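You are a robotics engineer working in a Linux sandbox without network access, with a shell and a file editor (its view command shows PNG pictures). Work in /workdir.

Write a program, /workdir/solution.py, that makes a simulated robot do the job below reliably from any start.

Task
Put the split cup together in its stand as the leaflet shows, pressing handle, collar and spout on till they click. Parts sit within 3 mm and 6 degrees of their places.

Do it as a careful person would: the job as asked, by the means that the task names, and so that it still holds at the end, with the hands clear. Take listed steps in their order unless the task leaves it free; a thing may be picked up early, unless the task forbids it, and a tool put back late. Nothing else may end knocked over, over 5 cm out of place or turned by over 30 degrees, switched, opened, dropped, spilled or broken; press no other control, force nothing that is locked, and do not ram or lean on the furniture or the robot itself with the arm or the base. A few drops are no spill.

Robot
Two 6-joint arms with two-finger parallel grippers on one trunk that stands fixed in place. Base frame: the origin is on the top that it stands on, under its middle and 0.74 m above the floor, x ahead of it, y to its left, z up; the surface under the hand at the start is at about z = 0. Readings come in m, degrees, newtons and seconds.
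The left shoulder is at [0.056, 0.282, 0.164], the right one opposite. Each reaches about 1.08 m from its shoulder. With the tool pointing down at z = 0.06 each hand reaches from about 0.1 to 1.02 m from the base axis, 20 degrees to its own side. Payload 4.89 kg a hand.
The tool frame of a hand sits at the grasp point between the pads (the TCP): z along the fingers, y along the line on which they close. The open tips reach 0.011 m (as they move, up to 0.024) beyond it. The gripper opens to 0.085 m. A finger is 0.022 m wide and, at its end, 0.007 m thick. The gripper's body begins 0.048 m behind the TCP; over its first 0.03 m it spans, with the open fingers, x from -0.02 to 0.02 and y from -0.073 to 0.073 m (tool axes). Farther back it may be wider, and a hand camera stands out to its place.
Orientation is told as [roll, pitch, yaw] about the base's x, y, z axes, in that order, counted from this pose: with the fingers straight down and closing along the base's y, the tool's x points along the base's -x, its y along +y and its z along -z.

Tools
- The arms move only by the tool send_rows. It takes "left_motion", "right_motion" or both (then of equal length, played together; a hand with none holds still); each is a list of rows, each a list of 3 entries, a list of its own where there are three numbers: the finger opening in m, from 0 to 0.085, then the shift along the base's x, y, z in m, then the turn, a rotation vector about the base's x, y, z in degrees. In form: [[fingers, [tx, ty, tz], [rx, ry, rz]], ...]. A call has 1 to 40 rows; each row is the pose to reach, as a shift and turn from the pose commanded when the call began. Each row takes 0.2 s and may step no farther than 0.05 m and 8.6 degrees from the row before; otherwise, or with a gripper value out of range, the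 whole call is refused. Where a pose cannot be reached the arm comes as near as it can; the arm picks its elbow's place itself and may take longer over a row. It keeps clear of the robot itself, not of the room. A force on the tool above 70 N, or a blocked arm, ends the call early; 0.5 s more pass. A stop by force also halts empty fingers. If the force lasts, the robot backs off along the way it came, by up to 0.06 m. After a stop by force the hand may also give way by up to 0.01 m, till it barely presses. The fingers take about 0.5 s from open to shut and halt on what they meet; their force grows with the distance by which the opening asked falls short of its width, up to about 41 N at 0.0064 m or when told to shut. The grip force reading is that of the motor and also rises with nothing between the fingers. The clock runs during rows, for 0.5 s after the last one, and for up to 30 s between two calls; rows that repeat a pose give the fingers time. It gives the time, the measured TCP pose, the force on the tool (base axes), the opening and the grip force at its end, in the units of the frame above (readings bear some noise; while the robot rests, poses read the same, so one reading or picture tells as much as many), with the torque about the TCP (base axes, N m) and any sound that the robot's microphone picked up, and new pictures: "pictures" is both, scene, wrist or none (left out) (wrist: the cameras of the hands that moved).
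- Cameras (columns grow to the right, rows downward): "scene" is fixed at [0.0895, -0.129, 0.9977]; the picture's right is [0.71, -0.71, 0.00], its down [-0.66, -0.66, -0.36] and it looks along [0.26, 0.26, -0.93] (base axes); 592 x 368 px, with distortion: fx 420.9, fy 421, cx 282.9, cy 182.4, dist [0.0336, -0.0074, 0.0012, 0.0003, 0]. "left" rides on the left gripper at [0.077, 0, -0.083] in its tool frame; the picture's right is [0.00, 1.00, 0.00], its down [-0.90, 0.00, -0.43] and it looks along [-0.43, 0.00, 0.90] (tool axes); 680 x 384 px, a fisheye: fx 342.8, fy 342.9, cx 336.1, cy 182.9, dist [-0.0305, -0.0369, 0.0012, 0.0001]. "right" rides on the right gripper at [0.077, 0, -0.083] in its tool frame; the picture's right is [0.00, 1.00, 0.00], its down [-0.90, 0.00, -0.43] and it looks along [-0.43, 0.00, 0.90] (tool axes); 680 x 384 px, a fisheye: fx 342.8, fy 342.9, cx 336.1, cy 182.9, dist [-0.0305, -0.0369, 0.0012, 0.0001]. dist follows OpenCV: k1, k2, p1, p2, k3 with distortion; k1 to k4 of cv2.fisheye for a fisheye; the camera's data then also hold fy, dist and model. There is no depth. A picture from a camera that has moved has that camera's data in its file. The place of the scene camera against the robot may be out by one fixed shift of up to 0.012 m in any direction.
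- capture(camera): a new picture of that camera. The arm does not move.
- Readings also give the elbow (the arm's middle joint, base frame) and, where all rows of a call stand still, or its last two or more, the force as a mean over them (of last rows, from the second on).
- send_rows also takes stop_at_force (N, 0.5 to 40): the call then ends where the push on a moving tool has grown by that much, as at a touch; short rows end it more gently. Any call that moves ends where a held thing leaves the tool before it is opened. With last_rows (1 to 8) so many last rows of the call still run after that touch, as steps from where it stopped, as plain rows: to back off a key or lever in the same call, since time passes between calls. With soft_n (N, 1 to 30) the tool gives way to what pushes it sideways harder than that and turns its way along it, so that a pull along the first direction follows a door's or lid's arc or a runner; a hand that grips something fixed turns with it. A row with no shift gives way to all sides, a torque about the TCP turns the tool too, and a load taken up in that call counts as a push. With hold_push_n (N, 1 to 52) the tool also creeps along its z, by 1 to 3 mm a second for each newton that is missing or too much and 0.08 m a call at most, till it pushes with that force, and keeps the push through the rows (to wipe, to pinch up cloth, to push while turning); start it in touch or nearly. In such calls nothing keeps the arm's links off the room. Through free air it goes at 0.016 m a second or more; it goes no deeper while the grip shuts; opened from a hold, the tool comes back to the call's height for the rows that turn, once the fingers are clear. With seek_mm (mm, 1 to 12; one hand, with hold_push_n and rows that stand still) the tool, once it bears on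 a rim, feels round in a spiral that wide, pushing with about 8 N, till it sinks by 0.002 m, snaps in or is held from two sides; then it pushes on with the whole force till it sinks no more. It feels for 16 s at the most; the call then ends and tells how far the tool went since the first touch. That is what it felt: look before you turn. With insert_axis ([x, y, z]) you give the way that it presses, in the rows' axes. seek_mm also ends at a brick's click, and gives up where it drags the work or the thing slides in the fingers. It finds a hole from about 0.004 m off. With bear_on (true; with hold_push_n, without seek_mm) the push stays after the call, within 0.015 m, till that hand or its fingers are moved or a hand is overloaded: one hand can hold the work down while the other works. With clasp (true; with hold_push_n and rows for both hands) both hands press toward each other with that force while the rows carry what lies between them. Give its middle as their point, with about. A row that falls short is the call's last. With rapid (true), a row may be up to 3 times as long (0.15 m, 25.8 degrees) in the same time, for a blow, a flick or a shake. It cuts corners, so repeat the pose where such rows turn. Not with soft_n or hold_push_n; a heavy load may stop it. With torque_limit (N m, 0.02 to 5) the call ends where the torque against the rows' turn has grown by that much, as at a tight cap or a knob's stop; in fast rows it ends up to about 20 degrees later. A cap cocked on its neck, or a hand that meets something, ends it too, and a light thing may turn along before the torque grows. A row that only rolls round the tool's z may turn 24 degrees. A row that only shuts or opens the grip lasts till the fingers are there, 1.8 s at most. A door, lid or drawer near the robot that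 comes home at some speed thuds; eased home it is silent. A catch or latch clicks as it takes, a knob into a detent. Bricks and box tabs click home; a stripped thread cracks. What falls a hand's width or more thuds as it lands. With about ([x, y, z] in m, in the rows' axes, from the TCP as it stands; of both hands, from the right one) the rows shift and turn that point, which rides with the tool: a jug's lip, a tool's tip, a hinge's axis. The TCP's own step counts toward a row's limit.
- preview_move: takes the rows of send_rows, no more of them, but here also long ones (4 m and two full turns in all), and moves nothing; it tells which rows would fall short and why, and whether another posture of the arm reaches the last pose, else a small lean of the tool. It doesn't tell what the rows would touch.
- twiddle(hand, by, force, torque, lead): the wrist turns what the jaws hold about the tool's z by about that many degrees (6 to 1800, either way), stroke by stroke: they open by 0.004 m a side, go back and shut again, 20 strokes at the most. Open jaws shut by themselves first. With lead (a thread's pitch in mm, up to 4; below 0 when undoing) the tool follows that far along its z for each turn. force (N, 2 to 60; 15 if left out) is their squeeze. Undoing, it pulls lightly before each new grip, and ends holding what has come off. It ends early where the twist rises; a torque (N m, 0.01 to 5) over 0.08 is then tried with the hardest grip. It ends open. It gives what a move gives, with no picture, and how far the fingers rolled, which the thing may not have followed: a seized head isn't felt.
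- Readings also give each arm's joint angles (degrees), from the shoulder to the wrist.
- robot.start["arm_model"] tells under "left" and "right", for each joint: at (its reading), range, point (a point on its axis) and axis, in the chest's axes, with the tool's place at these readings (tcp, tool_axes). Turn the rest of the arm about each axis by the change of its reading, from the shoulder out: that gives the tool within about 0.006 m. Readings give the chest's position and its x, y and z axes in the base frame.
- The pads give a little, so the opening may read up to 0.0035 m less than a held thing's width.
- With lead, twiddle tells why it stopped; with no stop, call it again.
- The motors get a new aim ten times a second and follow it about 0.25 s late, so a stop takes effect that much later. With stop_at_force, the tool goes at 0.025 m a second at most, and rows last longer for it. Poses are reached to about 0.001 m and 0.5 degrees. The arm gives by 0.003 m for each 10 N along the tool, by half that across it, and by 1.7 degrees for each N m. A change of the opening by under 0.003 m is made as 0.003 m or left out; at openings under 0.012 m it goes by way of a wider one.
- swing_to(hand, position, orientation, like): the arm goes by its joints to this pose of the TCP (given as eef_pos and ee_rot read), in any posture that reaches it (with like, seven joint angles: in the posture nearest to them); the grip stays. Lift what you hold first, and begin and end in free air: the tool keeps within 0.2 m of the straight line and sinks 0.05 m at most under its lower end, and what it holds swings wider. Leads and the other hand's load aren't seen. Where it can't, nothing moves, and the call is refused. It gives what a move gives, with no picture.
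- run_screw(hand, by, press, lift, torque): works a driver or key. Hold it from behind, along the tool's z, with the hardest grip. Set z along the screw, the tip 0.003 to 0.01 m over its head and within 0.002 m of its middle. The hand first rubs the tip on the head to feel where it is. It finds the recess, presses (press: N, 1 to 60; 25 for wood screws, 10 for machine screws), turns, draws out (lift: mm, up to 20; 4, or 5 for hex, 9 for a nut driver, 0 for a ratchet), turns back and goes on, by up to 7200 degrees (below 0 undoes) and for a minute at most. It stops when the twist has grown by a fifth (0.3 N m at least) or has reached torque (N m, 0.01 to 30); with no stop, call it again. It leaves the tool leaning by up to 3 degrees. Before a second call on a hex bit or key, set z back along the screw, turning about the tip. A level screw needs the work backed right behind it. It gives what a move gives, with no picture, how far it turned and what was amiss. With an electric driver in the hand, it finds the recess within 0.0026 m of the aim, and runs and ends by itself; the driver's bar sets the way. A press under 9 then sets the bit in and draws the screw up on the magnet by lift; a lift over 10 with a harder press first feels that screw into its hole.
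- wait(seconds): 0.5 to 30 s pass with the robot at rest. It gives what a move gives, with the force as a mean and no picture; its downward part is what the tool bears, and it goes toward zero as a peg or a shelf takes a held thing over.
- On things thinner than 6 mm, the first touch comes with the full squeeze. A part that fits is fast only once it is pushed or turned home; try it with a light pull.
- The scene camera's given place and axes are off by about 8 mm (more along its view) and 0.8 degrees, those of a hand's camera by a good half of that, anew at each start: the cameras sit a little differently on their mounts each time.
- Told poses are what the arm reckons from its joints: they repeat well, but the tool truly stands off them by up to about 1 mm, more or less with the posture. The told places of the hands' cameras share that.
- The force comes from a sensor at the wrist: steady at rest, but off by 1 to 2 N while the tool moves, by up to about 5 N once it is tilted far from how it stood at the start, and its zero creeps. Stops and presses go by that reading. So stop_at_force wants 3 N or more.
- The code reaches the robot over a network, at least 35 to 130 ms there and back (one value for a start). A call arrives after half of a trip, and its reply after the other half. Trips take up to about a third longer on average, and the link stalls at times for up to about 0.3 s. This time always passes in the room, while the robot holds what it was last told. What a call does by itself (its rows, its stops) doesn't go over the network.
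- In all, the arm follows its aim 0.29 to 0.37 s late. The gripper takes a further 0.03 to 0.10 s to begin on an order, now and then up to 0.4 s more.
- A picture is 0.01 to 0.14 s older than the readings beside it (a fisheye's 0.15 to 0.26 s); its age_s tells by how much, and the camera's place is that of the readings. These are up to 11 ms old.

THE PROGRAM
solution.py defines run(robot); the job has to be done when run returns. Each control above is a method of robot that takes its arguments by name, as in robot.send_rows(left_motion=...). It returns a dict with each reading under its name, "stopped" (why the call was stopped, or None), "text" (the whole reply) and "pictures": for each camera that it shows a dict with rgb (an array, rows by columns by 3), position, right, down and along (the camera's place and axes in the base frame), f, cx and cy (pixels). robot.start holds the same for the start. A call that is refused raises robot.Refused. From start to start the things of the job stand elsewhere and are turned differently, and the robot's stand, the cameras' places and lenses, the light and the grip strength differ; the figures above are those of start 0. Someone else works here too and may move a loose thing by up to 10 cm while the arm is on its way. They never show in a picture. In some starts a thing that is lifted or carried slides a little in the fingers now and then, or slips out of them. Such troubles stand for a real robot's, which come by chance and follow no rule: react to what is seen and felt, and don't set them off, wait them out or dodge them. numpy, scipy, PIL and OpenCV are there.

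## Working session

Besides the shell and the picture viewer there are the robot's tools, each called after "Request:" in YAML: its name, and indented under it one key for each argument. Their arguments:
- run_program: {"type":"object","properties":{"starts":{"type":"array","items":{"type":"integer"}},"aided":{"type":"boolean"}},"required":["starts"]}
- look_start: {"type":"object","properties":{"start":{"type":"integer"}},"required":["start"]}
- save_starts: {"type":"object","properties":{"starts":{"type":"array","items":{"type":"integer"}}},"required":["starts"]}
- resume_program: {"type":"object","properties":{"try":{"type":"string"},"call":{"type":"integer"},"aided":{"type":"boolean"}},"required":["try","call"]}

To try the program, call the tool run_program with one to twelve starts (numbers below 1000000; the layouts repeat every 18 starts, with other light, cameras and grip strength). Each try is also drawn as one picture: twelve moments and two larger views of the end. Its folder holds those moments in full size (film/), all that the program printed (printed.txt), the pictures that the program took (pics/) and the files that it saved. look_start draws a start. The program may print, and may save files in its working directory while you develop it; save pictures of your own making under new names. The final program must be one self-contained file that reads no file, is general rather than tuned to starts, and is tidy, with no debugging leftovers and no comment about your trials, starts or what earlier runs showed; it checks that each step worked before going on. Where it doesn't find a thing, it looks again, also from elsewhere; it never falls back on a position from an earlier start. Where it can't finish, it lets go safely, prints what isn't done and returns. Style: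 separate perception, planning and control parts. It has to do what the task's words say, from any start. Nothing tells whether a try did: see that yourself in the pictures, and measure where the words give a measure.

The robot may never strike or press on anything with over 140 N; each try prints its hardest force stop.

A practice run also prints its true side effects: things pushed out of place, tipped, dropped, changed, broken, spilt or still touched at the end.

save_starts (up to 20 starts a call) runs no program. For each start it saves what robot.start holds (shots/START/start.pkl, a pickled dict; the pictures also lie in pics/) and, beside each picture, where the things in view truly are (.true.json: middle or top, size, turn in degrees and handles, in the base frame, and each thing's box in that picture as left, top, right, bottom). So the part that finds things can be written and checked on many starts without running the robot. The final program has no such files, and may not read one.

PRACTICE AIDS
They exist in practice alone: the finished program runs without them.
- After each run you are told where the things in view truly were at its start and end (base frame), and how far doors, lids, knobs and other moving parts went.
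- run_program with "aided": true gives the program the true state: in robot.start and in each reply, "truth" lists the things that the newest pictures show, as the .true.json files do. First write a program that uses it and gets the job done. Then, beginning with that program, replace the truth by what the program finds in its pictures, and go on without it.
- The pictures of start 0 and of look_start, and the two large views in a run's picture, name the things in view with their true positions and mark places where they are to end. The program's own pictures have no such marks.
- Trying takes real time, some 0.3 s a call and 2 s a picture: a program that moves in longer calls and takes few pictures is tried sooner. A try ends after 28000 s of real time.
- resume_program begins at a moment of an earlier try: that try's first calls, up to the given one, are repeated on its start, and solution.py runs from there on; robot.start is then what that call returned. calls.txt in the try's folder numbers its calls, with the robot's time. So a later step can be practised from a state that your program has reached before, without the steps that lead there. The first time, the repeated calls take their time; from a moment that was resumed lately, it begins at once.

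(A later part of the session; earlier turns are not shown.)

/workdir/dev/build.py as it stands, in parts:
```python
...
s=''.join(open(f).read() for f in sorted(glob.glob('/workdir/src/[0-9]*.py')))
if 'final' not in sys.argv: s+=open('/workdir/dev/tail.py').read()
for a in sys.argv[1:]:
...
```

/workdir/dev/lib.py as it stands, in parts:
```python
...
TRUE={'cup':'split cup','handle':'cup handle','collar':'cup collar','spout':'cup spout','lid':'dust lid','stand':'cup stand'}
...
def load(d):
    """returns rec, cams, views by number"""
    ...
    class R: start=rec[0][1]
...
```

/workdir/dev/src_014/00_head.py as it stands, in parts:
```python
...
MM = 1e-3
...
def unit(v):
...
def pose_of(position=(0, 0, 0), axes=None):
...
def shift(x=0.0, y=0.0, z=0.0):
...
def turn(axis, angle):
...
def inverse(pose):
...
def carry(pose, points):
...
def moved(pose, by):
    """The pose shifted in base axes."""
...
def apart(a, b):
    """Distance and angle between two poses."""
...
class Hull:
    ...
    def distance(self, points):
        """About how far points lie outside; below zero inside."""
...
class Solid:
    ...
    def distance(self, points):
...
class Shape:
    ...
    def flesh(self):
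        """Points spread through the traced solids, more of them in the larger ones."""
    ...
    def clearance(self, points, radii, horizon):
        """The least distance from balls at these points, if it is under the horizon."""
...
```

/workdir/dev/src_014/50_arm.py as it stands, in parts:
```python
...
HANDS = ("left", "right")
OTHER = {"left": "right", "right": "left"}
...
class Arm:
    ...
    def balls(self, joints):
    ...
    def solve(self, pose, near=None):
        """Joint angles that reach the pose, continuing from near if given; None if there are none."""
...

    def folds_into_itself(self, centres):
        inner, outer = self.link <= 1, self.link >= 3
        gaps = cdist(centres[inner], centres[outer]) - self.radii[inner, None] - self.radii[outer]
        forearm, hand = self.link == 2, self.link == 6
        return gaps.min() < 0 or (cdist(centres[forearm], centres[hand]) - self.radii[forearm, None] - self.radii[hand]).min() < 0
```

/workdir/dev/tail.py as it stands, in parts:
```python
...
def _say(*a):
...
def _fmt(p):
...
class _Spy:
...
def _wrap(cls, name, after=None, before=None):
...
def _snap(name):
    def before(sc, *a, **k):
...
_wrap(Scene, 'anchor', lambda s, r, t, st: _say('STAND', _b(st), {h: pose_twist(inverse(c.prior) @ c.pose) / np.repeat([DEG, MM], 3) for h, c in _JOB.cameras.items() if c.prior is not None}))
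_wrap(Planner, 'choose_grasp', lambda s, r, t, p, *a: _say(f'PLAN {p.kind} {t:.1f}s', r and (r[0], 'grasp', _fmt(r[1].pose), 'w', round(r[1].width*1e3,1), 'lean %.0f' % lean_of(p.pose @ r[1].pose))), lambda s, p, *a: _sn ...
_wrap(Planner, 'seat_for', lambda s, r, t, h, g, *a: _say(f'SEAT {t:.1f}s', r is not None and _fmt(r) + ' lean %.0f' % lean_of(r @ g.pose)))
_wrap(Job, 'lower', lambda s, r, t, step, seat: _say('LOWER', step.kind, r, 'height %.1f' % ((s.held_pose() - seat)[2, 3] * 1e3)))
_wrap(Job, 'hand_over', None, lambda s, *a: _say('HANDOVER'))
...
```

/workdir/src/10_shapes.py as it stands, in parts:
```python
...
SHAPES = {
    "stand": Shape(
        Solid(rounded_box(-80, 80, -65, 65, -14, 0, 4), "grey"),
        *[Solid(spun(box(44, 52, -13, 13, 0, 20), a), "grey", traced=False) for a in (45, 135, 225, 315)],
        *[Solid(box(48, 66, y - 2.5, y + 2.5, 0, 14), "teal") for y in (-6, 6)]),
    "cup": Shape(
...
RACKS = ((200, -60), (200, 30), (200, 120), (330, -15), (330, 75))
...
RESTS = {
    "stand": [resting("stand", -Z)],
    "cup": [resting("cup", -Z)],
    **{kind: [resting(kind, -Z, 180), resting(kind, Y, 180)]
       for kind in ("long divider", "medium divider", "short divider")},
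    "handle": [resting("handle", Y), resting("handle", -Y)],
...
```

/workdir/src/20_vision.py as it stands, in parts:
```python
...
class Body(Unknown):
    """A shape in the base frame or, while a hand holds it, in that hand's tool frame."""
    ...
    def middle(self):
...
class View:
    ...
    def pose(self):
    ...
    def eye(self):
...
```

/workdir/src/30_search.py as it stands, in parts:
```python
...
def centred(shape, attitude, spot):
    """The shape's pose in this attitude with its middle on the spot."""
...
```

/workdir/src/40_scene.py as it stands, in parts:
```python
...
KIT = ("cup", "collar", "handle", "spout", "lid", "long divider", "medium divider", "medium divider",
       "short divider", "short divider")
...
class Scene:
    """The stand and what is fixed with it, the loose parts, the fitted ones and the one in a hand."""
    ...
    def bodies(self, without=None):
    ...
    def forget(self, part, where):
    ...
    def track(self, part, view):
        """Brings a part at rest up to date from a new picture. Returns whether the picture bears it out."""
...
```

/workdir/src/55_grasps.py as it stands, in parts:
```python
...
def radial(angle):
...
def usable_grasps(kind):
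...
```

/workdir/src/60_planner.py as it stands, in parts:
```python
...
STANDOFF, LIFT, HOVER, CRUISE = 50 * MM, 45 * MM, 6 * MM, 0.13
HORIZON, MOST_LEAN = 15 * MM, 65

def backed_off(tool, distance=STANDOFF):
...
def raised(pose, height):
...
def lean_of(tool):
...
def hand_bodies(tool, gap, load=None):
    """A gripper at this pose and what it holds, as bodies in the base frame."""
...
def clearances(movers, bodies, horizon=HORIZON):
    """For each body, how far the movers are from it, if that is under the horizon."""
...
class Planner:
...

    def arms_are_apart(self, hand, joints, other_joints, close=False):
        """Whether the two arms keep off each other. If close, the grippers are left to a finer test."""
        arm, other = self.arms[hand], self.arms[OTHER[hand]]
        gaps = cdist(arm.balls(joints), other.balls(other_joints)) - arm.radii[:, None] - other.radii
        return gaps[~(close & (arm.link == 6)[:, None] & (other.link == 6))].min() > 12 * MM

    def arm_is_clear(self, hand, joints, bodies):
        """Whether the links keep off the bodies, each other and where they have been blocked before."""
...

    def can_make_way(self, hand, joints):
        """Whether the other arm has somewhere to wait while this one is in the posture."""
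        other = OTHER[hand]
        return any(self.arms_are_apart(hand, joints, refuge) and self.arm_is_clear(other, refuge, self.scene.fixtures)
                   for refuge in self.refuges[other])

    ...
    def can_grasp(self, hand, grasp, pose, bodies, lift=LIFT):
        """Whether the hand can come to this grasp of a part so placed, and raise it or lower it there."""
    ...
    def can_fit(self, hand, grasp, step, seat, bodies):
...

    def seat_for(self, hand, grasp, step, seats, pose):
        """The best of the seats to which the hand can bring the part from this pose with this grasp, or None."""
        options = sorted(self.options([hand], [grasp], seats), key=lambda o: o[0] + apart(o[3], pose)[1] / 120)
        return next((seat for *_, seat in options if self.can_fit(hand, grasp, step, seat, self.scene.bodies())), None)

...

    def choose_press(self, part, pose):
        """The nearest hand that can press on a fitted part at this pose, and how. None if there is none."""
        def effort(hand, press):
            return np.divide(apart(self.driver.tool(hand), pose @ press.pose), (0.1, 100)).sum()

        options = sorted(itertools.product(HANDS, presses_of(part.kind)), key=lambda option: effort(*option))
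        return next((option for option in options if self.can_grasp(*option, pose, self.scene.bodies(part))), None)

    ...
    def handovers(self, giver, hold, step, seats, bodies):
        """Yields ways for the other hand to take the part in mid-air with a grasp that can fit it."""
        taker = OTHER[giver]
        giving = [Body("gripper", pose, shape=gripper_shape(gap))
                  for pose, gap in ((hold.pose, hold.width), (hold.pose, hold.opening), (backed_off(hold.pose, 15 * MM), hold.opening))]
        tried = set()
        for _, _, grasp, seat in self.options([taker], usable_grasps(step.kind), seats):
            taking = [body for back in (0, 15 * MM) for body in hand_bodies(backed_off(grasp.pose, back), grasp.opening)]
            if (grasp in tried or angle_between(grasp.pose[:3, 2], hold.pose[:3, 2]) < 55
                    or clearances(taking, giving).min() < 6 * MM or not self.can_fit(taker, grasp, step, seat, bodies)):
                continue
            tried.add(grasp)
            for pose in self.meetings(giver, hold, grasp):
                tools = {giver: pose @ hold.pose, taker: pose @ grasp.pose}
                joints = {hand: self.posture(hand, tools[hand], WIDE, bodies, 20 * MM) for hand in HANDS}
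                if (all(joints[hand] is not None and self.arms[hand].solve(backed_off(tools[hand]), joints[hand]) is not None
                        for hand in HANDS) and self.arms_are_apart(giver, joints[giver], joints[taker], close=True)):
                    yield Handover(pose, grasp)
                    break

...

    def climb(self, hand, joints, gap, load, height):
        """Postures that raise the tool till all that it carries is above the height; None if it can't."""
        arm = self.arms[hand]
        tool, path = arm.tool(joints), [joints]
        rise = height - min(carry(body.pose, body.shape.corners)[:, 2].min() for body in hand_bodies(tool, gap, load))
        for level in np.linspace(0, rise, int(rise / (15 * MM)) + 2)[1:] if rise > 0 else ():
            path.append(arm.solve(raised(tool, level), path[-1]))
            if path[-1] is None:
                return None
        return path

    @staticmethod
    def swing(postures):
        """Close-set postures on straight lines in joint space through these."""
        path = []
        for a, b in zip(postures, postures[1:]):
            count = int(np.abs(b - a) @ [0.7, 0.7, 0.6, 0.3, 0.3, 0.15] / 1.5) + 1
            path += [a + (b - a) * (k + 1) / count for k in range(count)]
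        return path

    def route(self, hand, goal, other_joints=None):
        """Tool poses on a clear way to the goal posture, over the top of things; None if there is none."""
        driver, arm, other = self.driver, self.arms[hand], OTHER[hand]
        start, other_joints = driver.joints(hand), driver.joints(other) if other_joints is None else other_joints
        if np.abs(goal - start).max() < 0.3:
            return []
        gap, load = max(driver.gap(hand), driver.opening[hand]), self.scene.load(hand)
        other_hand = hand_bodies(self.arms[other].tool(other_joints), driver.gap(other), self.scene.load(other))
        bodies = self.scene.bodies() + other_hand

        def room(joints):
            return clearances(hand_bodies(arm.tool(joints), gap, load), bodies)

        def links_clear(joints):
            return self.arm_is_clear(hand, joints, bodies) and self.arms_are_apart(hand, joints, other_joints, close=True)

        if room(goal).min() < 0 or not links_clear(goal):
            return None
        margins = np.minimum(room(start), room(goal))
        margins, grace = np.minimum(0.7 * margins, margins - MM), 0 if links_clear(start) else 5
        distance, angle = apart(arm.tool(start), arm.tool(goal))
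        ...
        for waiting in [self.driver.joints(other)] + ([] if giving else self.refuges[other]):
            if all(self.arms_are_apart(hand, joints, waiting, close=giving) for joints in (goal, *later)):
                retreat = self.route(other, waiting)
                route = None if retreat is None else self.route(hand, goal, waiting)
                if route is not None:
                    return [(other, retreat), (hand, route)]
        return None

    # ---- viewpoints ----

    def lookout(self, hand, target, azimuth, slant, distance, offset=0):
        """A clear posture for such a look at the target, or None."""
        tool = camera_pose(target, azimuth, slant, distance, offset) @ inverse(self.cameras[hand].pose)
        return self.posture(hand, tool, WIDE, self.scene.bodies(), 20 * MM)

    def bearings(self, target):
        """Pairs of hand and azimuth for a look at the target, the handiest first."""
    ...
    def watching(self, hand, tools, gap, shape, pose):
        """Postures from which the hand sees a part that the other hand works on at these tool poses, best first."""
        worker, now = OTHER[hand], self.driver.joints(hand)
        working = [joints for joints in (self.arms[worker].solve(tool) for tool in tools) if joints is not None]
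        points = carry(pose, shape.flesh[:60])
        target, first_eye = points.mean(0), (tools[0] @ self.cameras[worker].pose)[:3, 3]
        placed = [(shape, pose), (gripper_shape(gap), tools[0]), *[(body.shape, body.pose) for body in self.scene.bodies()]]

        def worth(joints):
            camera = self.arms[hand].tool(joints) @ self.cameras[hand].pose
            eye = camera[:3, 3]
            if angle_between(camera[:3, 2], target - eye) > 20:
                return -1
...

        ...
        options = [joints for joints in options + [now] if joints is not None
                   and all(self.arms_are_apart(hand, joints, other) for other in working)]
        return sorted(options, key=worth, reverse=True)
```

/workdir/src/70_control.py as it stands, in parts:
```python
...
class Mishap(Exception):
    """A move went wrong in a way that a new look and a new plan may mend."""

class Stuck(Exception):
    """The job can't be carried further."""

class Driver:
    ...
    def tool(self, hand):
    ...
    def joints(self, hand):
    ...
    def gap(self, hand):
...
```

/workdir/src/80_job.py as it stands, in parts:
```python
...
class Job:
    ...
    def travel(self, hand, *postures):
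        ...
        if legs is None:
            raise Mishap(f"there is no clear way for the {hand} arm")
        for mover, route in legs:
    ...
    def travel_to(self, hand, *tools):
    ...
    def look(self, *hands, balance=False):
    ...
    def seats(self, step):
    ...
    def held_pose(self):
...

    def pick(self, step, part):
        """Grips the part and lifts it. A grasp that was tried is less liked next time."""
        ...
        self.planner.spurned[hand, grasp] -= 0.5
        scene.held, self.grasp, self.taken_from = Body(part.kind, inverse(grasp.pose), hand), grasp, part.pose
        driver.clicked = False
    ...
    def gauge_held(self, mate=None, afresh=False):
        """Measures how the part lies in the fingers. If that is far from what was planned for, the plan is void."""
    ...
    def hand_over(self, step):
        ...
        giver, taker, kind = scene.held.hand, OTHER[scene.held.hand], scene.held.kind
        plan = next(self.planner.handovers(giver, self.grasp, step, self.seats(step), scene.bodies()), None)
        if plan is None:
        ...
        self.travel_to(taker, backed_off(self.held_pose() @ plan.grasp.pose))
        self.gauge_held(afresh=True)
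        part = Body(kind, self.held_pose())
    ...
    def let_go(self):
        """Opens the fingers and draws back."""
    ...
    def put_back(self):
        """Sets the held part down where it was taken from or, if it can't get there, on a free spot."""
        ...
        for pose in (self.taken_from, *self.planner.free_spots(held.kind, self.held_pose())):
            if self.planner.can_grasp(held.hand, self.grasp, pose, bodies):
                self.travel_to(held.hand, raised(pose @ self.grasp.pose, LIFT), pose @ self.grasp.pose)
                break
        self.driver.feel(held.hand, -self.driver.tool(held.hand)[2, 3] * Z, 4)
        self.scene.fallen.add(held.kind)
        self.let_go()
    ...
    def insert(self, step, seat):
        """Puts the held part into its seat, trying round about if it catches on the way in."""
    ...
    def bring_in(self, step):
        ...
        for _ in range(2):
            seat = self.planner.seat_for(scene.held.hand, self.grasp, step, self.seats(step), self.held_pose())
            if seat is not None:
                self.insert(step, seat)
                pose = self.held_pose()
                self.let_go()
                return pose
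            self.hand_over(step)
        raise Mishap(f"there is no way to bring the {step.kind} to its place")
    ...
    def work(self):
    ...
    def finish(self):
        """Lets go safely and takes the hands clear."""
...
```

```bash
cd /workdir && cat > dev/emu.py <<'E'
# kinematic emulator: python3 dev/emu.py MODE first last   (MODE: plain | move | drop[:kind])
exec(open('/workdir/dev/lib.py').read())
import time,sys,io,traceback
from matplotlib.path import Path
E
python3 -c "import matplotlib" 2>&1 | tail -1
cat > dev/emu.py <<'E'
# kinematic emulator: python3 dev/emu.py MODE first last   (MODE: plain | move | drop[:kind])
exec(open('/workdir/dev/lib.py').read())
import time,sys,io,traceback
from scipy.spatial import Delaunay
def layout(n):
    st=pickle.load(open(f'shots/{n}/start.pkl','rb')); T={}
    for f in glob.glob(f'shots/{n}/**/*.true.json',recursive=True):
        j=json.load(open(f)); j=j if isinstance(j,list) else j.get('things',j)
        for t in j: T[t['name']+(str(t['centre']) if 'divider' in t['name'] else '')]=t
    return st,T
@functools.lru_cache(None)
def stable(kind):
    sh=SHAPES[kind]; com=sh.flesh.mean(0) if kind!='cup' else np.array([2e-3,0,.036]); H=ConvexHull(sh.corners); eq=np.round(H.equations,5); out=[]
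    for e in np.unique(eq,axis=0):
        pts=sh.corners[np.abs(sh.corners@e[:3]+e[3])<2e-5]; R=Rotation.align_vectors([-Z],[unit(e[:3])])[0].as_matrix()
        try:
            if Delaunay((pts@R.T)[:,:2]).find_simplex((R@com)[:2])>=0:
                h=-(com@e[:3]+e[3]); 
                if 'divider' in kind and h>.01: continue
                out.append((pose_of(axes=R),ConvexHull((pts@R.T)[:,:2]).volume**.5/h))
        except Exception: pass
    return out
class Refused(Exception): pass
class Fake:
    Refused=Refused
    def __init__(s,st):
        s.start=st; s.r={k:v for k,v in st.items() if k!='pictures'}; s.r['text']=''; s.r['stopped']=None; s.J=None; s.calls=0; s.notes=[]
    def bind(s,J):
        s.J=J; s.q={h:J.driver.joints(h) for h in HANDS}; s.cmd={h:J.driver.tool(h) for h in HANDS}
    def wait(s,**k): s.r=dict(s.r,text='',stopped=None); return s.r
    def send_rows(s,**k):
        h='left' if 'left_motion' in k else 'right'; rows=k[h+'_motion']; arm=s.J.driver.arms[h]; r=dict(s.r,text='',stopped=None); s.calls+=1
        if not 1<=len(rows)<=40: raise Refused('count')
        base=prev=s.cmd[h]
        for g,t,w in rows:
            p=pose_of(base[:3,3]+t,Rotation.from_rotvec(w,degrees=True).as_matrix()@base[:3,:3]); d,a=apart(prev,p); prev=p
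            if d>.05 or a>8.6: s.notes.append('REFUSED'); raise Refused('step')
        for g,t,w in rows:
            p=pose_of(base[:3,3]+t,Rotation.from_rotvec(w,degrees=True).as_matrix()@base[:3,:3]); q=arm.solve(p,s.q[h])
            if q is None: s.notes.append('short:'+sys._getframe(3).f_code.co_name); break
            if 'stop_at_force' in k and t[2]<-.05 and k['stop_at_force']==4 and carry(p@s.J.scene.held.pose,s.J.scene.held.shape.corners)[:,2].min()<.009: r['stopped']='force'; break
            s.q[h]=q; s.cmd[h]=p; s.check(h,q,p,g)
        if 'hold_push_n' in k: r['text']='heard: snap'
        if k.get('stop_at_force')==5: r['stopped']='force'
        g=rows[-1][0]; p=s.cmd[h]
        if g==0:
            f=sys._getframe(3)
            if f.f_code.co_name=='grip': W.width[h]=f.f_back.f_locals['grasp'].width
            g=W.width.get(h,0)
        else: W.width.pop(h,None)
        if W.drop and s.J.scene.held and s.J.scene.held.kind==W.drop and s.J.scene.held.hand==h and W.rng.random()<.6 and len(rows)>3: W.fall(s.J,h,p); g=0; r['stopped']='the held thing left the tool'
        full=list(r[h+'_joint angles'])
        for i,v in zip(arm.real,s.q[h]): full[i]=v
        r.update({h+'_finger_gap':g,h+'_eef_pos':p[:3,3],h+'_ee_rot':Rotation.from_matrix(p[:3,:3]*[-1,1,-1]).as_euler('xyz',degrees=True),h+'_joint angles':full}); s.r=r; return r
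    def check(s,h,q,p,g):
        J=s.J; sc=J.scene; fixed=[b for b in sc.fixtures]; who=[f.name for f in traceback.extract_stack()[-8:-2]]
        if not J.planner.arm_is_clear(h,q,fixed+sc.fitted+W.true): s.notes.append('link:'+'>'.join(w for w in who if w not in('send','follow','move'))[-30:])
        if not J.planner.arms_are_apart(h,q,s.q[OTHER[h]],True):
            a,b=J.driver.arms[h],J.driver.arms[OTHER[h]]; gaps=cdist(a.balls(q),b.balls(s.q[OTHER[h]]))-a.radii[:,None]-b.radii
            if gaps[~((a.link==6)[:,None]&(b.link==6))].min()<0: s.notes.append('arms:'+'>'.join(w for w in who if w not in('send','follow','move'))[-30:])
        if 'press' not in who and 'close_on' not in who and g>0:
            c=clearances(hand_bodies(p,g),fixed+sc.fitted+W.true)
            if c.min()<0: s.notes.append('hand:'+(fixed+sc.fitted+W.true)[c.argmin()].kind+':'+'>'.join(w for w in who if w not in('send','follow','move'))[-30:])
class World:
    def __init__(s,n,mode,seed):
        s.rng=np.random.default_rng(seed); s.st,T=layout(n); s.width={}; s.what=''
        s.S=pose_of([*T['cup stand']['centre'][:2],0.023])@turn(Z,-90); s.true=[]; s.fix=[Body(k,s.S) for k in('stand','board','room')]+[Body('mast',np.eye(4))]
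        def place(kind,t,rest):
            p=turn(Z,t['yaw'])@rest; p=moved(p,t['centre']-carry(p,SHAPES[kind].middle)); return Body(kind,p)
        for t in T.values():
            kind={v:k for k,v in TRUE.items()}.get(t['name'],t['name'])
            if kind in KIT and 'divider' not in kind: s.true.append(place(kind,t,RESTS[kind][seed%2 if kind=='handle' else 0][0]))
        for kind,(x,y) in zip(KIT[5:],RACKS): s.true.append(Body(kind,s.S@shift(x*MM,y*MM,-.014)))
        for kind in KIT[:5]:
            if not any(b.kind==kind for b in s.true):
                b=Body(kind,s.S@shift(-.3,.105,.018) if kind=='spout' else s.S@shift(0,.14,-.014)) if kind in('spout','lid') else Body(kind,moved(RESTS[kind][0][0],[.25,.3,0]))
                if kind not in('spout','lid'): s.scatter(b,b.pose,.08,180)
                s.true.append(b)
        kind=mode.partition(':')[2]; s.move=s.drop=None
        if mode.startswith('move'): s.move=kind or s.rng.choice(['cup','handle','collar','lid'])
        if mode.startswith('drop'): s.drop=kind or s.rng.choice(KIT)
    def scatter(s,b,pose,reach,spin,others=()):
        for k in range(400):
            m=carry(pose,b.shape.middle); r=reach*(1+k/100)*s.rng.random()**.5; p=pose_of(m+r*radial(s.rng.uniform(0,360)))@turn(Z,s.rng.uniform(-spin,spin))@pose_of(-m)@pose
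            loc=carry(inverse(s.S),carry(p,b.shape.middle)); level=.009 if abs(loc[0])<.45 and -.15<loc[1]<.21 else 0
            p=raised(p,level-carry(p,b.shape.corners)[:,2].min()); t=Body(b.kind,raised(p,1.2*MM)); O=[o for o in s.fix+s.true+list(others) if o is not b]
            arm=min(np.hypot(*(carry(p,b.shape.corners)[:,:2]-[.06,y]).T).min() for y in(.42,-.42))
            if clearances([t],O).min()>1*MM and min(clearances([o],[t]).min() for o in O if o.kind not in('room','mast'))>1*MM and arm>.085: b.pose=p; return
        raise RuntimeError('no place')
    def fall(s,J,h,p):
        kind=s.drop; s.drop=None; s.width.pop(h,None); rests=stable(kind); w=np.array([r[1] for r in rests]); att=turn(Z,s.rng.uniform(0,360))@rests[s.rng.choice(len(w),p=w**.5/(w**.5).sum())][0]
        b=Body(kind,np.eye(4)); s.scatter(b,centred(b.shape,att,carry(p@J.scene.held.pose,b.shape.middle)),.06,180,J.scene.fitted); s.true.append(b); s.what=f'{kind} fell at {b.middle.round(3)} up {(b.pose[:3,:3].T@Z).round(2)}'
search=lambda kind,*a,**k: Body('stand',W.S)
calibrate=lambda *a: None
Job.look=lambda s,*h,**k:[None for _ in h]
def _find(s,kind,views,**k):
    if len(views)<3: F.notes.append(f'views{len(views)}')
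    b=next((b for b in W.true if b.kind==kind and not any(getattr(l,'real',None) is b for l in s.loose)),None)
    if b: n=Body(kind,b.pose); n.real=b; s.loose.append(n)
Scene.find=_find
def _track(s,part,view):
    if part.kind==W.move and hasattr(part,'real'):
        W.move=None; W.scatter(part.real,part.real.pose,.1,45,s.fitted); W.what=f'{part.kind} moved to {part.real.middle.round(3)}'; return False
    return True
Scene.track=_track
Scene.gauge_held=lambda *a:True
def _gp(s,part,*a): part.pose=part.seat; return True
Scene.gauge_placed=_gp
_co=Job.close_on
def close_on(s,part,hand,grasp):
    _co(s,part,hand,grasp)
    if hasattr(part,'real'): W.true.remove(part.real)
Job.close_on=close_on
_pb=Job.put_back
def pb(s):
    k=s.scene.held.kind; F.notes.append('PUTBACK'); lg=s.let_go
    s.let_go=lambda:(W.true.append(Body(k,s.held_pose())),lg()); _pb(s); del s.let_go
Job.put_back=pb
_ho=Job.hand_over
Job.hand_over=lambda s,st:(F.notes.append('HO-'+st.kind[:3]),_ho(s,st))
def trial(n,mode,seed):
    global W,F,J
    W=World(n,mode,seed); F=Fake(W.st); J=Job(F); F.bind(J); t0=time.time(); buf=io.StringIO(); end='ok'
    with contextlib.redirect_stdout(buf):
        try: J.work()
        except (Mishap,Stuck) as e: end='FAILED '+str(e)
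        J.finish()
    tr=Counter(l[17:70] for l in buf.getvalue().splitlines() if 'not seen where' not in l and 'slipped' not in l)
    print(seed,'L%d'%n,end,'%.0fs'%(time.time()-t0),W.what,dict(tr) or '',dict(Counter(F.notes)) or '',flush=True)
if len(sys.argv)>3:
    for seed in range(int(sys.argv[2]),int(sys.argv[3])):
        try: trial(seed%18,sys.argv[1],seed)
        except KeyError as e: print(seed,'skip',e)
E
(python3 dev/emu.py plain 0 9 > /tmp/a.txt 2>&1 &  python3 dev/emu.py plain 9 18 > /tmp/b.txt 2>&1; wait; cat /tmp/a.txt /tmp/b.txt | cut -c1-400)
```

```text
ModuleNotFoundError: No module named 'matplotlib'
0 L0 FAILED the long divider could not be fitted 17s  {'there is no clear way for the right arm.': 10} {'PUTBACK': 1}
1 L1 FAILED the long divider could not be fitted 17s  {'there is no clear way for the right arm.': 10} {'PUTBACK': 1}
2 L2 FAILED the handle could not be fitted 126s  {'there is no clear way for the right arm.': 10} 
3 L3 ok 13s   {'hand:medium divider:t_part>bring_in>let_go>fingers': 3}
4 skip 'cup stand'
5 L5 FAILED the long divider could not be fitted 16s  {'there is no clear way for the right arm.': 10} {'PUTBACK': 1}
6 L6 FAILED the long divider could not be fitted 16s  {'there is no clear way for the right arm.': 10} {'PUTBACK': 1}
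7 L7 FAILED the handle could not be fitted 18s  {'there is no clear way for the right arm.': 10} 
8 L8 FAILED the long divider could not be fitted 17s  {'there is no clear way for the right arm.': 10} {'PUTBACK': 1}
9 L9 ok 12s   {'HO-han': 1, 'hand:long divider:t_part>bring_in>let_go>fingers': 3}
10 L10 ok 11s   {'hand:short divider:t_part>bring_in>let_go>fingers': 3}
11 skip 'cup stand'
12 L12 ok 12s   {'hand:short divider:t_part>bring_in>let_go>fingers': 3}
13 skip 'cup stand'
14 L14 ok 12s   {'HO-han': 1, 'hand:long divider:t_part>bring_in>let_go>fingers': 3}
15 skip 'cup stand'
16 skip 'cup stand'
17 L17 ok 12s   {'hand:short divider:t_part>bring_in>let_go>fingers': 3}
```

```bash
cd /workdir && python3 - <<'E'
p='dev/emu.py'; s=open(p).read()
s=s.replace("""    return st,T
""","""    for d in (f'runs/014_start{n+36}',):
        if os.path.exists(d):
            T={}; rec=pickle.load(open(d+'/rec.pkl','rb'))
            for k,r in rec[:9]:
                for t in r.get('truth',[]): T[t['name']]=t
    if 'cup stand' not in T and 'split cup board' in T: T['cup stand']={'name':'cup stand','centre':np.array(T['split cup board']['centre'])-[.03,0,0]}
    return st,T
""")
s=s.replace("if 'press' not in who and","if 'press' not in who and 'let_go' not in who and")
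open(p,'w').write(s)
E
cat > dev/m.py <<'E'
import sys; sys.argv=sys.argv[:1]
exec(open('/workdir/dev/emu.py').read())
def why(P,hand,j,bodies):
    arm=P.arms[hand]; c=arm.balls(j); L=(arm.link>0)&(arm.link<6); out=[]
    if arm.folds_into_itself(c): out.append('fold')
    for b in bodies:
        for i,s in enumerate(b.shape.solids):
            d=s.distance(carry(inverse(b.pose),c[L]))-arm.radii[L]
            if d.min()<0: out.append((b.kind,i,int(arm.link[L][d.argmin()]),round(d.min()*1e3)))
    return out
_t=Planner.trip
def trip(P,hand,goal,*later):
    r=_t(P,hand,goal,*later)
    if r is None and sys._getframe(2).f_code.co_name!='look_from':
        B=P.scene.bodies(); s=P.driver.joints(hand); print(hand,'start',s.round(0),why(P,hand,s,B),'goal',goal.round(0),why(P,hand,goal,B),P.arms[hand].tool(goal)[:3,3],'other',P.driver.joints(OTHER[hand]).round(0))
        print([why(P,hand,j,B) for j in P.swing([s,goal])[::3]])
        print([(all(P.arms_are_apart(hand,j,w) for j in (goal,*later)),P.route(OTHER[hand],w) is not None) for w in P.refuges[OTHER[hand]]]); raise Stuck('x')
    return r
Planner.trip=trip
for n in (0,1,2,7): trial(n,'plain',n)
E
python3 dev/m.py 2>&1 | cut -c1-900
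```

```text
0 L0 FAILED x 6s  {' -15. 135. 120.  90. -61.] [] goal [ 46.  10. 101. 11': 1, '[], [], [], [], [], [], [], [], []]': 1, 'rue, True), (True, True), (True, True), (True, True),': 1} {'PUTBACK': 1}
1 L1 FAILED x 4s  {' -15. 135. 120.  90. -61.] [] goal [ 46.  10. 101. 11': 1, '[], [], [], [], [], [], [], [], []]': 1, 'rue, True), (True, True), (True, True), (True, True),': 1} {'PUTBACK': 1}
2 L2 FAILED x 13s  {'   4. 111. 115.  90. -46.] [] goal [ 70.  59.  36.  8': 1, '[], [], [], [], [], [], [], [], [], [], [], [], [], [': 1, 'True, True), (False, True), (False, True), (False, Tr': 1} 
7 L7 FAILED x 9s  {'  -6. 121. 115.  90. -47.] [] goal [63. 75. 10. 40. 9': 1, '[], [], [], [], [], [], [], [], [], [], [], [], [], [': 1, '(True, False), (False, False), (True, False), (False,': 1} 
```

```bash
cd /workdir && sed -i 's/^Planner.trip=trip/Planner.trip=trip\nimport builtins; _p=builtins.print\nprint=lambda *a,**k:_p(*a,**{**k,"file":sys.stderr})/' dev/m.py && python3 dev/m.py 2>&1 | cut -c1-700
```

```text
right start [ 29. -15. 135. 120.  90. -61.] [] goal [ 46.  10. 101. 111.  90. -44.] [] [0.343  0.06   0.2013] other [ 46.   5. 112. 107. 100. -43.]
[[], [], [], [], [], [], [], [], [], [], [], [], []]
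[(True, True), (True, True), (True, True), (True, True), (True, True), (True, True), (True, True), (True, True)]
0 L0 FAILED x 5s   {'PUTBACK': 1}
right start [ 29. -15. 135. 120.  90. -61.] [] goal [ 46.  10. 101. 111.  90. -44.] [] [0.343  0.06   0.2013] other [ 38.  -4. 123. 119.  90. -52.]
[[], [], [], [], [], [], [], [], [], [], [], [], []]
[(True, True), (True, True), (True, True), (True, True), (True, True), (True, True), (True, True), (True, True)]
1 L1 FAILED x 4s   {'PUTBACK': 1}
right start [ 44.   4. 111. 115.  90. -46.] [] goal [ 70.  59.  36.  84. 100. -42.] [] [0.2518 0.3703 0.0924] other [ 46. -35. 137. 131.  95.   9.]
[[], [], [], [], [], [], [], [], [], [], [], [], [], [], [], [], [], [], [], [], [], [], [], [], [], []]
[(False, True), (True, True), (False, True), (False, True), (False, True), (False, True), (False, True), (False, True)]
2 L2 FAILED x 13s   
right start [ 43.  -6. 121. 115.  90. -47.] [] goal [63. 75. 10. 40. 95. -5.] [] [0.2752 0.2573 0.0707] other [ 70. -18. 127. 129. 110.  43.]
[[], [], [], [], [], [], [], [], [], [], [], [], [], [], [], [], [], [], [], [], [], [], [], [], [], [], [], [], [], [], [], [], [], [], [], [], [], []]
[(False, False), (True, False), (False, False), (True, False), (False, False), (False, False), (False, False), (False, False)]
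7 L7 FAILED x 9s   
```

```bash
cd /workdir && cat > dev/why.py <<'E'
import builtins; _p=builtins.print
print=lambda *a,**k:_p(*a,**{**k,"file":sys.stderr})
def why(P,hand,j,bodies):
    arm=P.arms[hand]; c=arm.balls(j); L=(arm.link>0)&(arm.link<6); out=[]
    if arm.folds_into_itself(c): out.append('fold')
    for b in bodies:
        for i,s in enumerate(b.shape.solids):
            d=s.distance(carry(inverse(b.pose),c[L]))-arm.radii[L]
            if d.min()<0: out.append((b.kind,i,int(arm.link[L][d.argmin()]),round(d.min()*1e3)))
    return out
def whyroute(P,hand,goal,oj):
    d=P.driver; arm=P.arms[hand]; o=OTHER[hand]; start=d.joints(hand); gap,load=max(d.gap(hand),d.opening[hand]),P.scene.load(hand)
    B=P.scene.bodies()+hand_bodies(P.arms[o].tool(oj),d.gap(o),P.scene.load(o)); room=lambda j:clearances(hand_bodies(arm.tool(j),gap,load),B)
    def bad(j,m): return why(P,hand,j,B)+([] if P.arms_are_apart(hand,j,oj,True) else ['arms'])+[('room',B[k].kind,round(room(j)[k]*1e3,1),round(m[k]*1e3,1)) for k in np.flatnonzero(room(j)<m)]
    m=np.minimum(room(start),room(goal)); m=np.minimum(.7*m,m-MM)
    print(' ',hand,'start',start.round(0),bad(start,0*m),'goal',goal.round(0),arm.tool(goal)[:3,3],bad(goal,0*m),'other',oj.round(0))
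    for h in (.13,.17):
        up,down=(P.climb(hand,j,gap,load,h) for j in(start,goal))
        if not(up and down): print('   climb',h,bool(up),bool(down)); continue
        path=up[1:]+P.swing([up[-1],down[-1]])+down[-2::-1]; b=[(k,bad(j,m)) for k,j in enumerate(path) if bad(j,m)]; print('   ',h,len(up),len(path),len(down),b[:1],b[-1:])
_t=Planner.trip
def trip(P,hand,goal,*later):
    r=_t(P,hand,goal,*later)
    if r is None and sys._getframe(2).f_code.co_name!='look_from':
        o=OTHER[hand]; R=[w for w in P.refuges[o] if all(P.arms_are_apart(hand,j,w) for j in (goal,*later))]; print('refuges apart',len(R),sys._getframe(3).f_code.co_name)
        w=R[0] if R and not P.scene.load(o) else P.driver.joints(o)
        if P.route(o,w) is None: whyroute(P,o,w,P.driver.joints(hand))
        whyroute(P,hand,goal,w); raise Stuck('x')
    return r
Planner.trip=trip
E
cat > dev/m.py <<'E'
import sys; A=sys.argv[1:]; sys.argv=sys.argv[:1]
exec(open('/workdir/dev/emu.py').read()); exec(open('/workdir/dev/why.py').read())
for n in map(int,A[1:]): trial(n%18,A[0],n)
E
cp dev/m.py dev/w.py; python3 dev/w.py plain 0 2 7 2>&1 | cut -c1-500
```

```text
refuges apart 8 insert
  right start [ 29. -15. 135. 120.  90. -61.] [] goal [ 46.  10. 101. 111.  90. -44.] [0.343  0.06   0.2013] [] other [  0. -17. 116.  98.  90.   0.]
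    0.13 7 42 2 [(2, [('room', 3, 1, -1)])] [(9, [('room', 3, 1, 0)])]
    0.17 9 46 5 [(2, [('room', 3, 1, -2)])] [(13, [('room', 3, 1, 0)])]
0 L0 FAILED x 5s   {'PUTBACK': 1}
refuges apart 1 pick
  right start [ 44.   4. 111. 115.  90. -46.] [] goal [ 70.  59.  36.  84. 100. -42.] [0.2518 0.3703 0.0924] [] other [  0. -17.  93.  77.  90.   0.]
    0.13 1 88 6 [(29, ['arms'])] [(85, ['arms'])]
    0.17 2 96 8 [(29, ['arms'])] [(93, ['arms'])]
2 L2 FAILED x 15s   
refuges apart 2 pick
  left start [ 70. -18. 127. 129. 110.  43.] [] goal [  0. -17.  93.  77.  90.   0.] [0.4198 0.285  0.42  ] [] other [ 43.  -6. 121. 115.  90. -47.]
    0.13 1 66 1 [(10, ['arms', ('room', 'gripper', np.float64(9.5), np.float64(10.5))])] [(28, ['arms'])]
    0.17 1 66 1 [(10, ['arms', ('room', 'gripper', np.float64(9.5), np.float64(10.5))])] [(28, ['arms'])]
  right start [ 43.  -6. 121. 115.  90. -47.] [] goal [63. 75. 10. 40. 95. -5.] [0.2752 0.2573 0.0707] [] other [  0. -17.  93.  77.  90.   0.]
   climb 0.13 True False
   climb 0.17 True False
7 L7 FAILED x 9s   
```

```bash
cd /workdir && python3 - <<'E'
p='src/50_arm.py'; s=open(p).read()
a=s.index('    def folds_into_itself')
s=s[:a]+'''    def self_clearance(self, centres):
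        """How far the wrist and hand are from the upper arm, and the hand from the forearm."""
        gaps = cdist(centres, centres) - self.radii[:, None] - self.radii
        return min(gaps[self.link <= 1][:, self.link >= 3].min(), gaps[self.link == 2][:, self.link == 6].min())
'''
open(p,'w').write(s)

p='src/60_planner.py'; s=open(p).read()
a=s.index('    def arms_are_apart('); b=s.index('    def can_make_way(')
s=s[:a]+'''    def arms_gap(self, hand, joints, other_joints, close=False):
        """How much more than they need the two arms keep apart. If close, the grippers are left to a finer test."""
        arm, other = self.arms[hand], self.arms[OTHER[hand]]
        gaps = cdist(arm.balls(joints), other.balls(other_joints)) - arm.radii[:, None] - other.radii
        return gaps[~(close & (arm.link == 6)[:, None] & (other.link == 6))].min() - 12 * MM

    def link_gaps(self, hand, joints, bodies):
        """How far the links keep from each body, from each other and from where they have been blocked before."""
        arm = self.arms[hand]
        centres, links = arm.balls(joints), (arm.link > 0) & (arm.link < 6)
        gaps = [body.shape.clearance(carry(inverse(body.pose), centres[links]), arm.radii[links], SLACK) for body in bodies]
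        gaps += [(np.abs(joints - blocked)[:3].max() - 3) * 5 * MM for blocked in self.driver.blocked_at[hand]]
        return np.array([*gaps, arm.self_clearance(centres) + SLACK])

    def posture(self, hand, tool, gap, bodies, margin, near=None):
        """Joint angles that put the tool there with the margin all round the gripper, or None."""
        joints = self.arms[hand].solve(tool, near)
        if (joints is None or self.link_gaps(hand, joints, bodies).min() < SLACK
                or np.any(clearances(hand_bodies(tool, gap), bodies, 2 * margin) < margin)):
            return None
        return joints

'''+s[b:]
s=s.replace("HORIZON, MOST_LEAN = 15 * MM, 65","HORIZON, SLACK, MOST_LEAN, EASY_REACH = 15 * MM, 4 * MM, 65, 0.68")
s=s.replace('''        return any(self.arms_are_apart(hand, joints, refuge) and self.arm_is_clear(other, refuge, self.scene.fixtures)
''','''        return any(self.arms_gap(hand, joints, refuge) > SLACK and self.link_gaps(other, refuge, self.scene.fixtures).min() > 0
''')
a=s.index('    def seat_for('); b=s.index('    def choose_press(')
s=s[:a]+'''    def seats_for(self, hand, grasp, step, seats, pose):
        """Yields the seats to which the hand can bring the part from this pose with this grasp, best first."""
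        options = sorted(self.options([hand], [grasp], seats), key=lambda o: o[0] + apart(o[3], pose)[1] / 120)
        return (seat for *_, seat in options if self.can_fit(hand, grasp, step, seat, self.scene.bodies()))

    def ways_to_pick(self, part, step, seats):
        """Yields pairs of hand and grasp: some that fit the part, some that pass it on, and some that reach far for it."""
        bodies = self.scene.bodies(part)
        picks = self.options(HANDS, usable_grasps(part.kind), [part.pose])
        direct = sorted(((cost + onward + apart(part.pose, seat)[1] / 120, hand, grasp, seat) for cost, hand, grasp, _ in picks
                         for onward, _, _, seat in self.options([hand], [grasp], seats)), key=lambda option: option[0])

        @functools.lru_cache(maxsize=None)
        def can_pick(hand, grasp):
            return self.can_grasp(hand, grasp, part.pose, bodies)

        def fitting(hands):
            return ((hand, grasp) for _, hand, grasp, seat in direct
                    if hand in hands and can_pick(hand, grasp) and self.can_fit(hand, grasp, step, seat, bodies))

        def passing(hands):
            feasible = ((hand, grasp) for _, hand, grasp, _ in picks if hand in hands and can_pick(hand, grasp))
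            return (way for way in itertools.islice(feasible, 12) if next(self.handovers(*way, step, seats, bodies), None))

        near = {hand for hand, arm in self.arms.items() if np.hypot(*(part.middle - arm.points[0])[:2]) < EASY_REACH}
        for hands, ways in itertools.product((near, set(HANDS) - near), (fitting, passing)):
            yield from itertools.islice(ways(hands), 3)

'''+s[b:]
s=s.replace("and self.arms_are_apart(giver, joints[giver], joints[taker], close=True)):","and self.arms_gap(giver, joints[giver], joints[taker], close=True) > SLACK):")
a=s.index('    def climb('); b=s.index('    # ---- viewpoints ----')
s=s[:a]+'''    def climb(self, hand, joints, gap, load, height):
        """Yields postures that raise the tool till all that it carries is above the height, as far as it reaches."""
        arm = self.arms[hand]
        tool = arm.tool(joints)
        rise = height - min(carry(body.pose, body.shape.corners)[:, 2].min() for body in hand_bodies(tool, gap, load))
        for level in np.linspace(0, rise, int(rise / (15 * MM)) + 2)[1:] if rise > 0 else ():
            joints = arm.solve(raised(tool, level), joints)
            if joints is None:
                return
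            yield joints

    @staticmethod
    def swing(postures):
        """Close-set postures on straight lines in joint space through these."""
        path = []
        for a, b in zip(postures, postures[1:]):
            count = int(np.abs(b - a) @ [0.7, 0.7, 0.6, 0.3, 0.3, 0.15] / 1.5) + 1
            path += [a + (b - a) * (k + 1) / count for k in range(count)]
        return path

    def detours(self, hand, start, goal):
        """Yields lists of postures to pass through on the way, the plainest first."""
        arm, random = self.arms[hand], np.random.default_rng(0)
        behind = [arm.solve(backed_off(arm.tool(joints), 0.08), joints) for joints in (start, goal)]
        yield from ([], [joints for joints in behind if joints is not None], self.refuges[hand][:1])
        for _ in range(25):
            midway = start + random.uniform(0.2, 0.8, 6) * (goal - start)
            via = arm.solve(moved(arm.tool(midway), random.uniform((-0.15, -0.15, 0), (0.15, 0.15, 0.2))), midway)
            if via is not None:
                yield [via]

    def route(self, hand, goal, other_joints=None):
        """Tool poses on a clear way to the goal posture, over the top of things; None if there is none."""
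        driver, arm, other = self.driver, self.arms[hand], OTHER[hand]
        start, other_joints = driver.joints(hand), driver.joints(other) if other_joints is None else other_joints
        if np.abs(goal - start).max() < 0.3:
            return []
        load = self.scene.load(hand)
        gap = driver.gap(hand) if load else driver.opening[hand]
        other_hand = hand_bodies(self.arms[other].tool(other_joints), driver.gap(other), self.scene.load(other))
        bodies = self.scene.bodies() + other_hand

        def hand_room(joints):
            return clearances(hand_bodies(arm.tool(joints), gap, load), bodies)

        def arm_room(joints):
            return np.append(self.link_gaps(hand, joints, bodies), self.arms_gap(hand, joints, other_joints, close=True))

        def is_free(joints):
            return np.all(arm_room(joints) >= arm_margins) and np.all(hand_room(joints) >= hand_margins)

        if min(hand_room(goal).min(), arm_room(goal).min()) < 0:
            return None
        tightest = np.minimum(hand_room(start), hand_room(goal))
        hand_margins, arm_margins = np.minimum(0.7 * tightest, tightest - MM), np.minimum(arm_room(start) - MM, 0)
        distance, angle = apart(arm.tool(start), arm.tool(goal))
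        heights = (0,) * int(distance < 0.04 and angle < 20) + (CRUISE, CRUISE + 0.04, CRUISE + 0.1)
        climbs = [[[joints, *itertools.takewhile(is_free, self.climb(hand, joints, gap, load, height))]
                   for joints in (start, goal)] for height in heights]
        for via, (up, down) in itertools.product(self.detours(hand, start, goal), climbs):
            across = self.swing([up[-1], *via, down[-1]])
            if all(is_free(joints) for first in (4, 2, 0, 1, 3) for joints in across[first::5]):
                return [arm.tool(joints) for joints in up[1:] + across + down[-2::-1]]
        return None

    def trip(self, hand, goal, *later):
        """Pairs of hand and route that take the arm to the goal posture; None if there is no way.

        The other arm goes first, if it has to make way for that or for the later postures.
        """
        other, giving = OTHER[hand], self.scene.load(OTHER[hand]) is not None
        for waiting in [self.driver.joints(other)] + ([] if giving else self.refuges[other]):
            if all(self.arms_gap(hand, joints, waiting, close=giving) > 0 for joints in (goal, *later)):
                retreat = self.route(other, waiting)
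                route = None if retreat is None else self.route(hand, goal, waiting)
                if route is not None:
                    return [(other, retreat), (hand, route)]
        return None

'''+s[b:]
s=s.replace("and all(self.arms_are_apart(hand, joints, other) for other in working)]","and all(self.arms_gap(hand, joints, other) > SLACK for other in working)]")
open(p,'w').write(s)

p='src/70_control.py'; s=open(p).read()
s=s.replace('''class Stuck(Exception):''','''class NoWay(Mishap):
    """A move was not begun, as no clear way was found for it."""


class Stuck(Exception):''')
open(p,'w').write(s)

p='src/80_job.py'; s=open(p).read()
s=s.replace('''            raise Mishap(f"there is no clear way for the {hand} arm")''','''            raise NoWay(f"there is no clear way for the {hand} arm")''')
a=s.index('    def pick('); b=s.index('        scene.held, self.grasp, self.taken_from =')
s=s[:a]+'''    def reach_for(self, part, ways):
        """Takes a hand to the standoff of the first of these grasps that it can get to. A tried grasp is less liked."""
        for hand, grasp in ways:
            self.planner.spurned[hand, grasp] += 0.5
            self.driver.opening[hand] = grasp.opening
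            with contextlib.suppress(NoWay):
                self.travel_to(hand, backed_off(part.pose @ grasp.pose), part.pose @ grasp.pose)
                return hand, grasp
        raise NoWay(f"there is no way to take the {part.kind}")

    def pick(self, step, part):
        """Grips the part and lifts it."""
        driver, scene = self.driver, self.scene
        try:
            hand, grasp = self.reach_for(part, self.planner.ways_to_pick(part, step, self.seats(step)))
            if not scene.track(part, *self.look(hand)):
                raise Mishap(f"the {part.kind} is not seen where it was")
            self.close_on(part, hand, grasp)
        finally:
            scene.forget(part, part.middle)
        self.planner.spurned.clear()
'''+s[b:]
a=s.index('        plan = next(self.planner.handovers('); b=s.index('        self.gauge_held(afresh=True)')
s=s[:a]+'''        for plan in itertools.islice(self.planner.handovers(giver, self.grasp, step, self.seats(step), scene.bodies()), 4):
            with contextlib.suppress(NoWay):
                self.travel_to(giver, plan.pose @ self.grasp.pose)
                self.reach_for(Body(kind, self.held_pose()), [(taker, plan.grasp)])
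                break
        else:
            self.put_back()
            raise Mishap(f"there is no way to pass the {kind} to the other hand")
'''+s[b:]
s=s.replace('''            if self.planner.can_grasp(held.hand, self.grasp, pose, bodies):
                self.travel_to(held.hand, raised(pose @ self.grasp.pose, LIFT), pose @ self.grasp.pose)
                break
''','''            if self.planner.can_grasp(held.hand, self.grasp, pose, bodies):
                with contextlib.suppress(NoWay):
                    self.travel_to(held.hand, raised(pose @ self.grasp.pose, LIFT), pose @ self.grasp.pose)
                    break
''')
s=s.replace('''            seat = self.planner.seat_for(scene.held.hand, self.grasp, step, self.seats(step), self.held_pose())
            if seat is not None:
                self.insert(step, seat)
                pose = self.held_pose()
                self.let_go()
                return pose
''','''            seats = self.planner.seats_for(scene.held.hand, self.grasp, step, self.seats(step), self.held_pose())
            for seat in itertools.islice(seats, 3):
                with contextlib.suppress(NoWay):
                    self.insert(step, seat)
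                    pose = self.held_pose()
                    self.let_go()
                    return pose
''')
open(p,'w').write(s)

p='dev/emu.py'; s=open(p).read()
s=s.replace("if not J.planner.arm_is_clear(h,q,fixed+sc.fitted+W.true):","if J.planner.link_gaps(h,q,fixed+sc.fitted+W.true).min()<-2*MM:")
s=s.replace("if not J.planner.arms_are_apart(h,q,s.q[OTHER[h]],True):","if J.planner.arms_gap(h,q,s.q[OTHER[h]],True)<0:")
open(p,'w').write(s)
p='dev/why.py'; s=open(p).read()
s=s.replace("if arm.folds_into_itself(c)","if arm.self_clearance(c)<-SLACK").replace("P.arms_are_apart(hand,j,oj,True)","P.arms_gap(hand,j,oj,True)>0").replace("P.arms_are_apart(hand,j,w)","P.arms_gap(hand,j,w)>0").replace("(P.climb(hand,j,gap,load,h) for","([j,*P.climb(hand,j,gap,load,h)] for").replace("; raise Stuck('x')","")
open(p,'w').write(s)
p='dev/tail.py'; s=open(p).read()
a=s.index("_wrap(Planner, 'choose_grasp'"); b=s.index("_wrap(Job, 'lower'")
s=s[:a]+"""_wrap(Job, 'reach_for', lambda s, r, t, p, *a: _say(f'PLAN {p.kind} {t:.1f}s', r and (r[0], 'grasp', _fmt(r[1].pose), 'w', round(r[1].width*1e3,1), 'lean %.0f' % lean_of(p.pose @ r[1].pose))), lambda s, p, *a: _snap('plan')(s.scene, p))
_wrap(Job, 'insert', None, lambda s, step, seat: _say('SEAT', _fmt(seat) + ' lean %.0f' % lean_of(seat @ s.grasp.pose)))
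"""+s[b:]
open(p,'w').write(s)
E
cat > dev/emu2.sh <<'E'
#!/bin/bash
# dev/emu2.sh MODE first last
m=$(( ($2+$3)/2 )); cd /workdir
OMP_NUM_THREADS=1 python3 dev/emu.py $1 $2 $m > /tmp/a.txt 2>&1 & OMP_NUM_THREADS=1 python3 dev/emu.py $1 $m $3 > /tmp/b.txt 2>&1; wait; cat /tmp/a.txt /tmp/b.txt | cut -c1-${W:-330}
E
chmod +x dev/emu2.sh; dev/emu2.sh plain 0 18
```

```text
0 L0 ok 17s   {'HO-han': 1}
1 L1 ok 14s   {'HO-han': 1}
2 L2 ok 27s   {'HO-han': 1}
3 L3 ok 15s   
4 L4 ok 17s   {'HO-han': 1}
5 L5 ok 11s   
6 L6 ok 8s   
7 L7 ok 10s   
8 L8 ok 8s   
9 L9 ok 15s   {'HO-han': 1}
10 L10 ok 11s   
11 L11 ok 11s   
12 L12 ok 11s   
13 skip 'cup stand'
14 L14 ok 10s   {'HO-han': 1}
15 skip 'cup stand'
16 L16 ok 9s   {'HO-han': 1}
17 L17 ok 8s   
```

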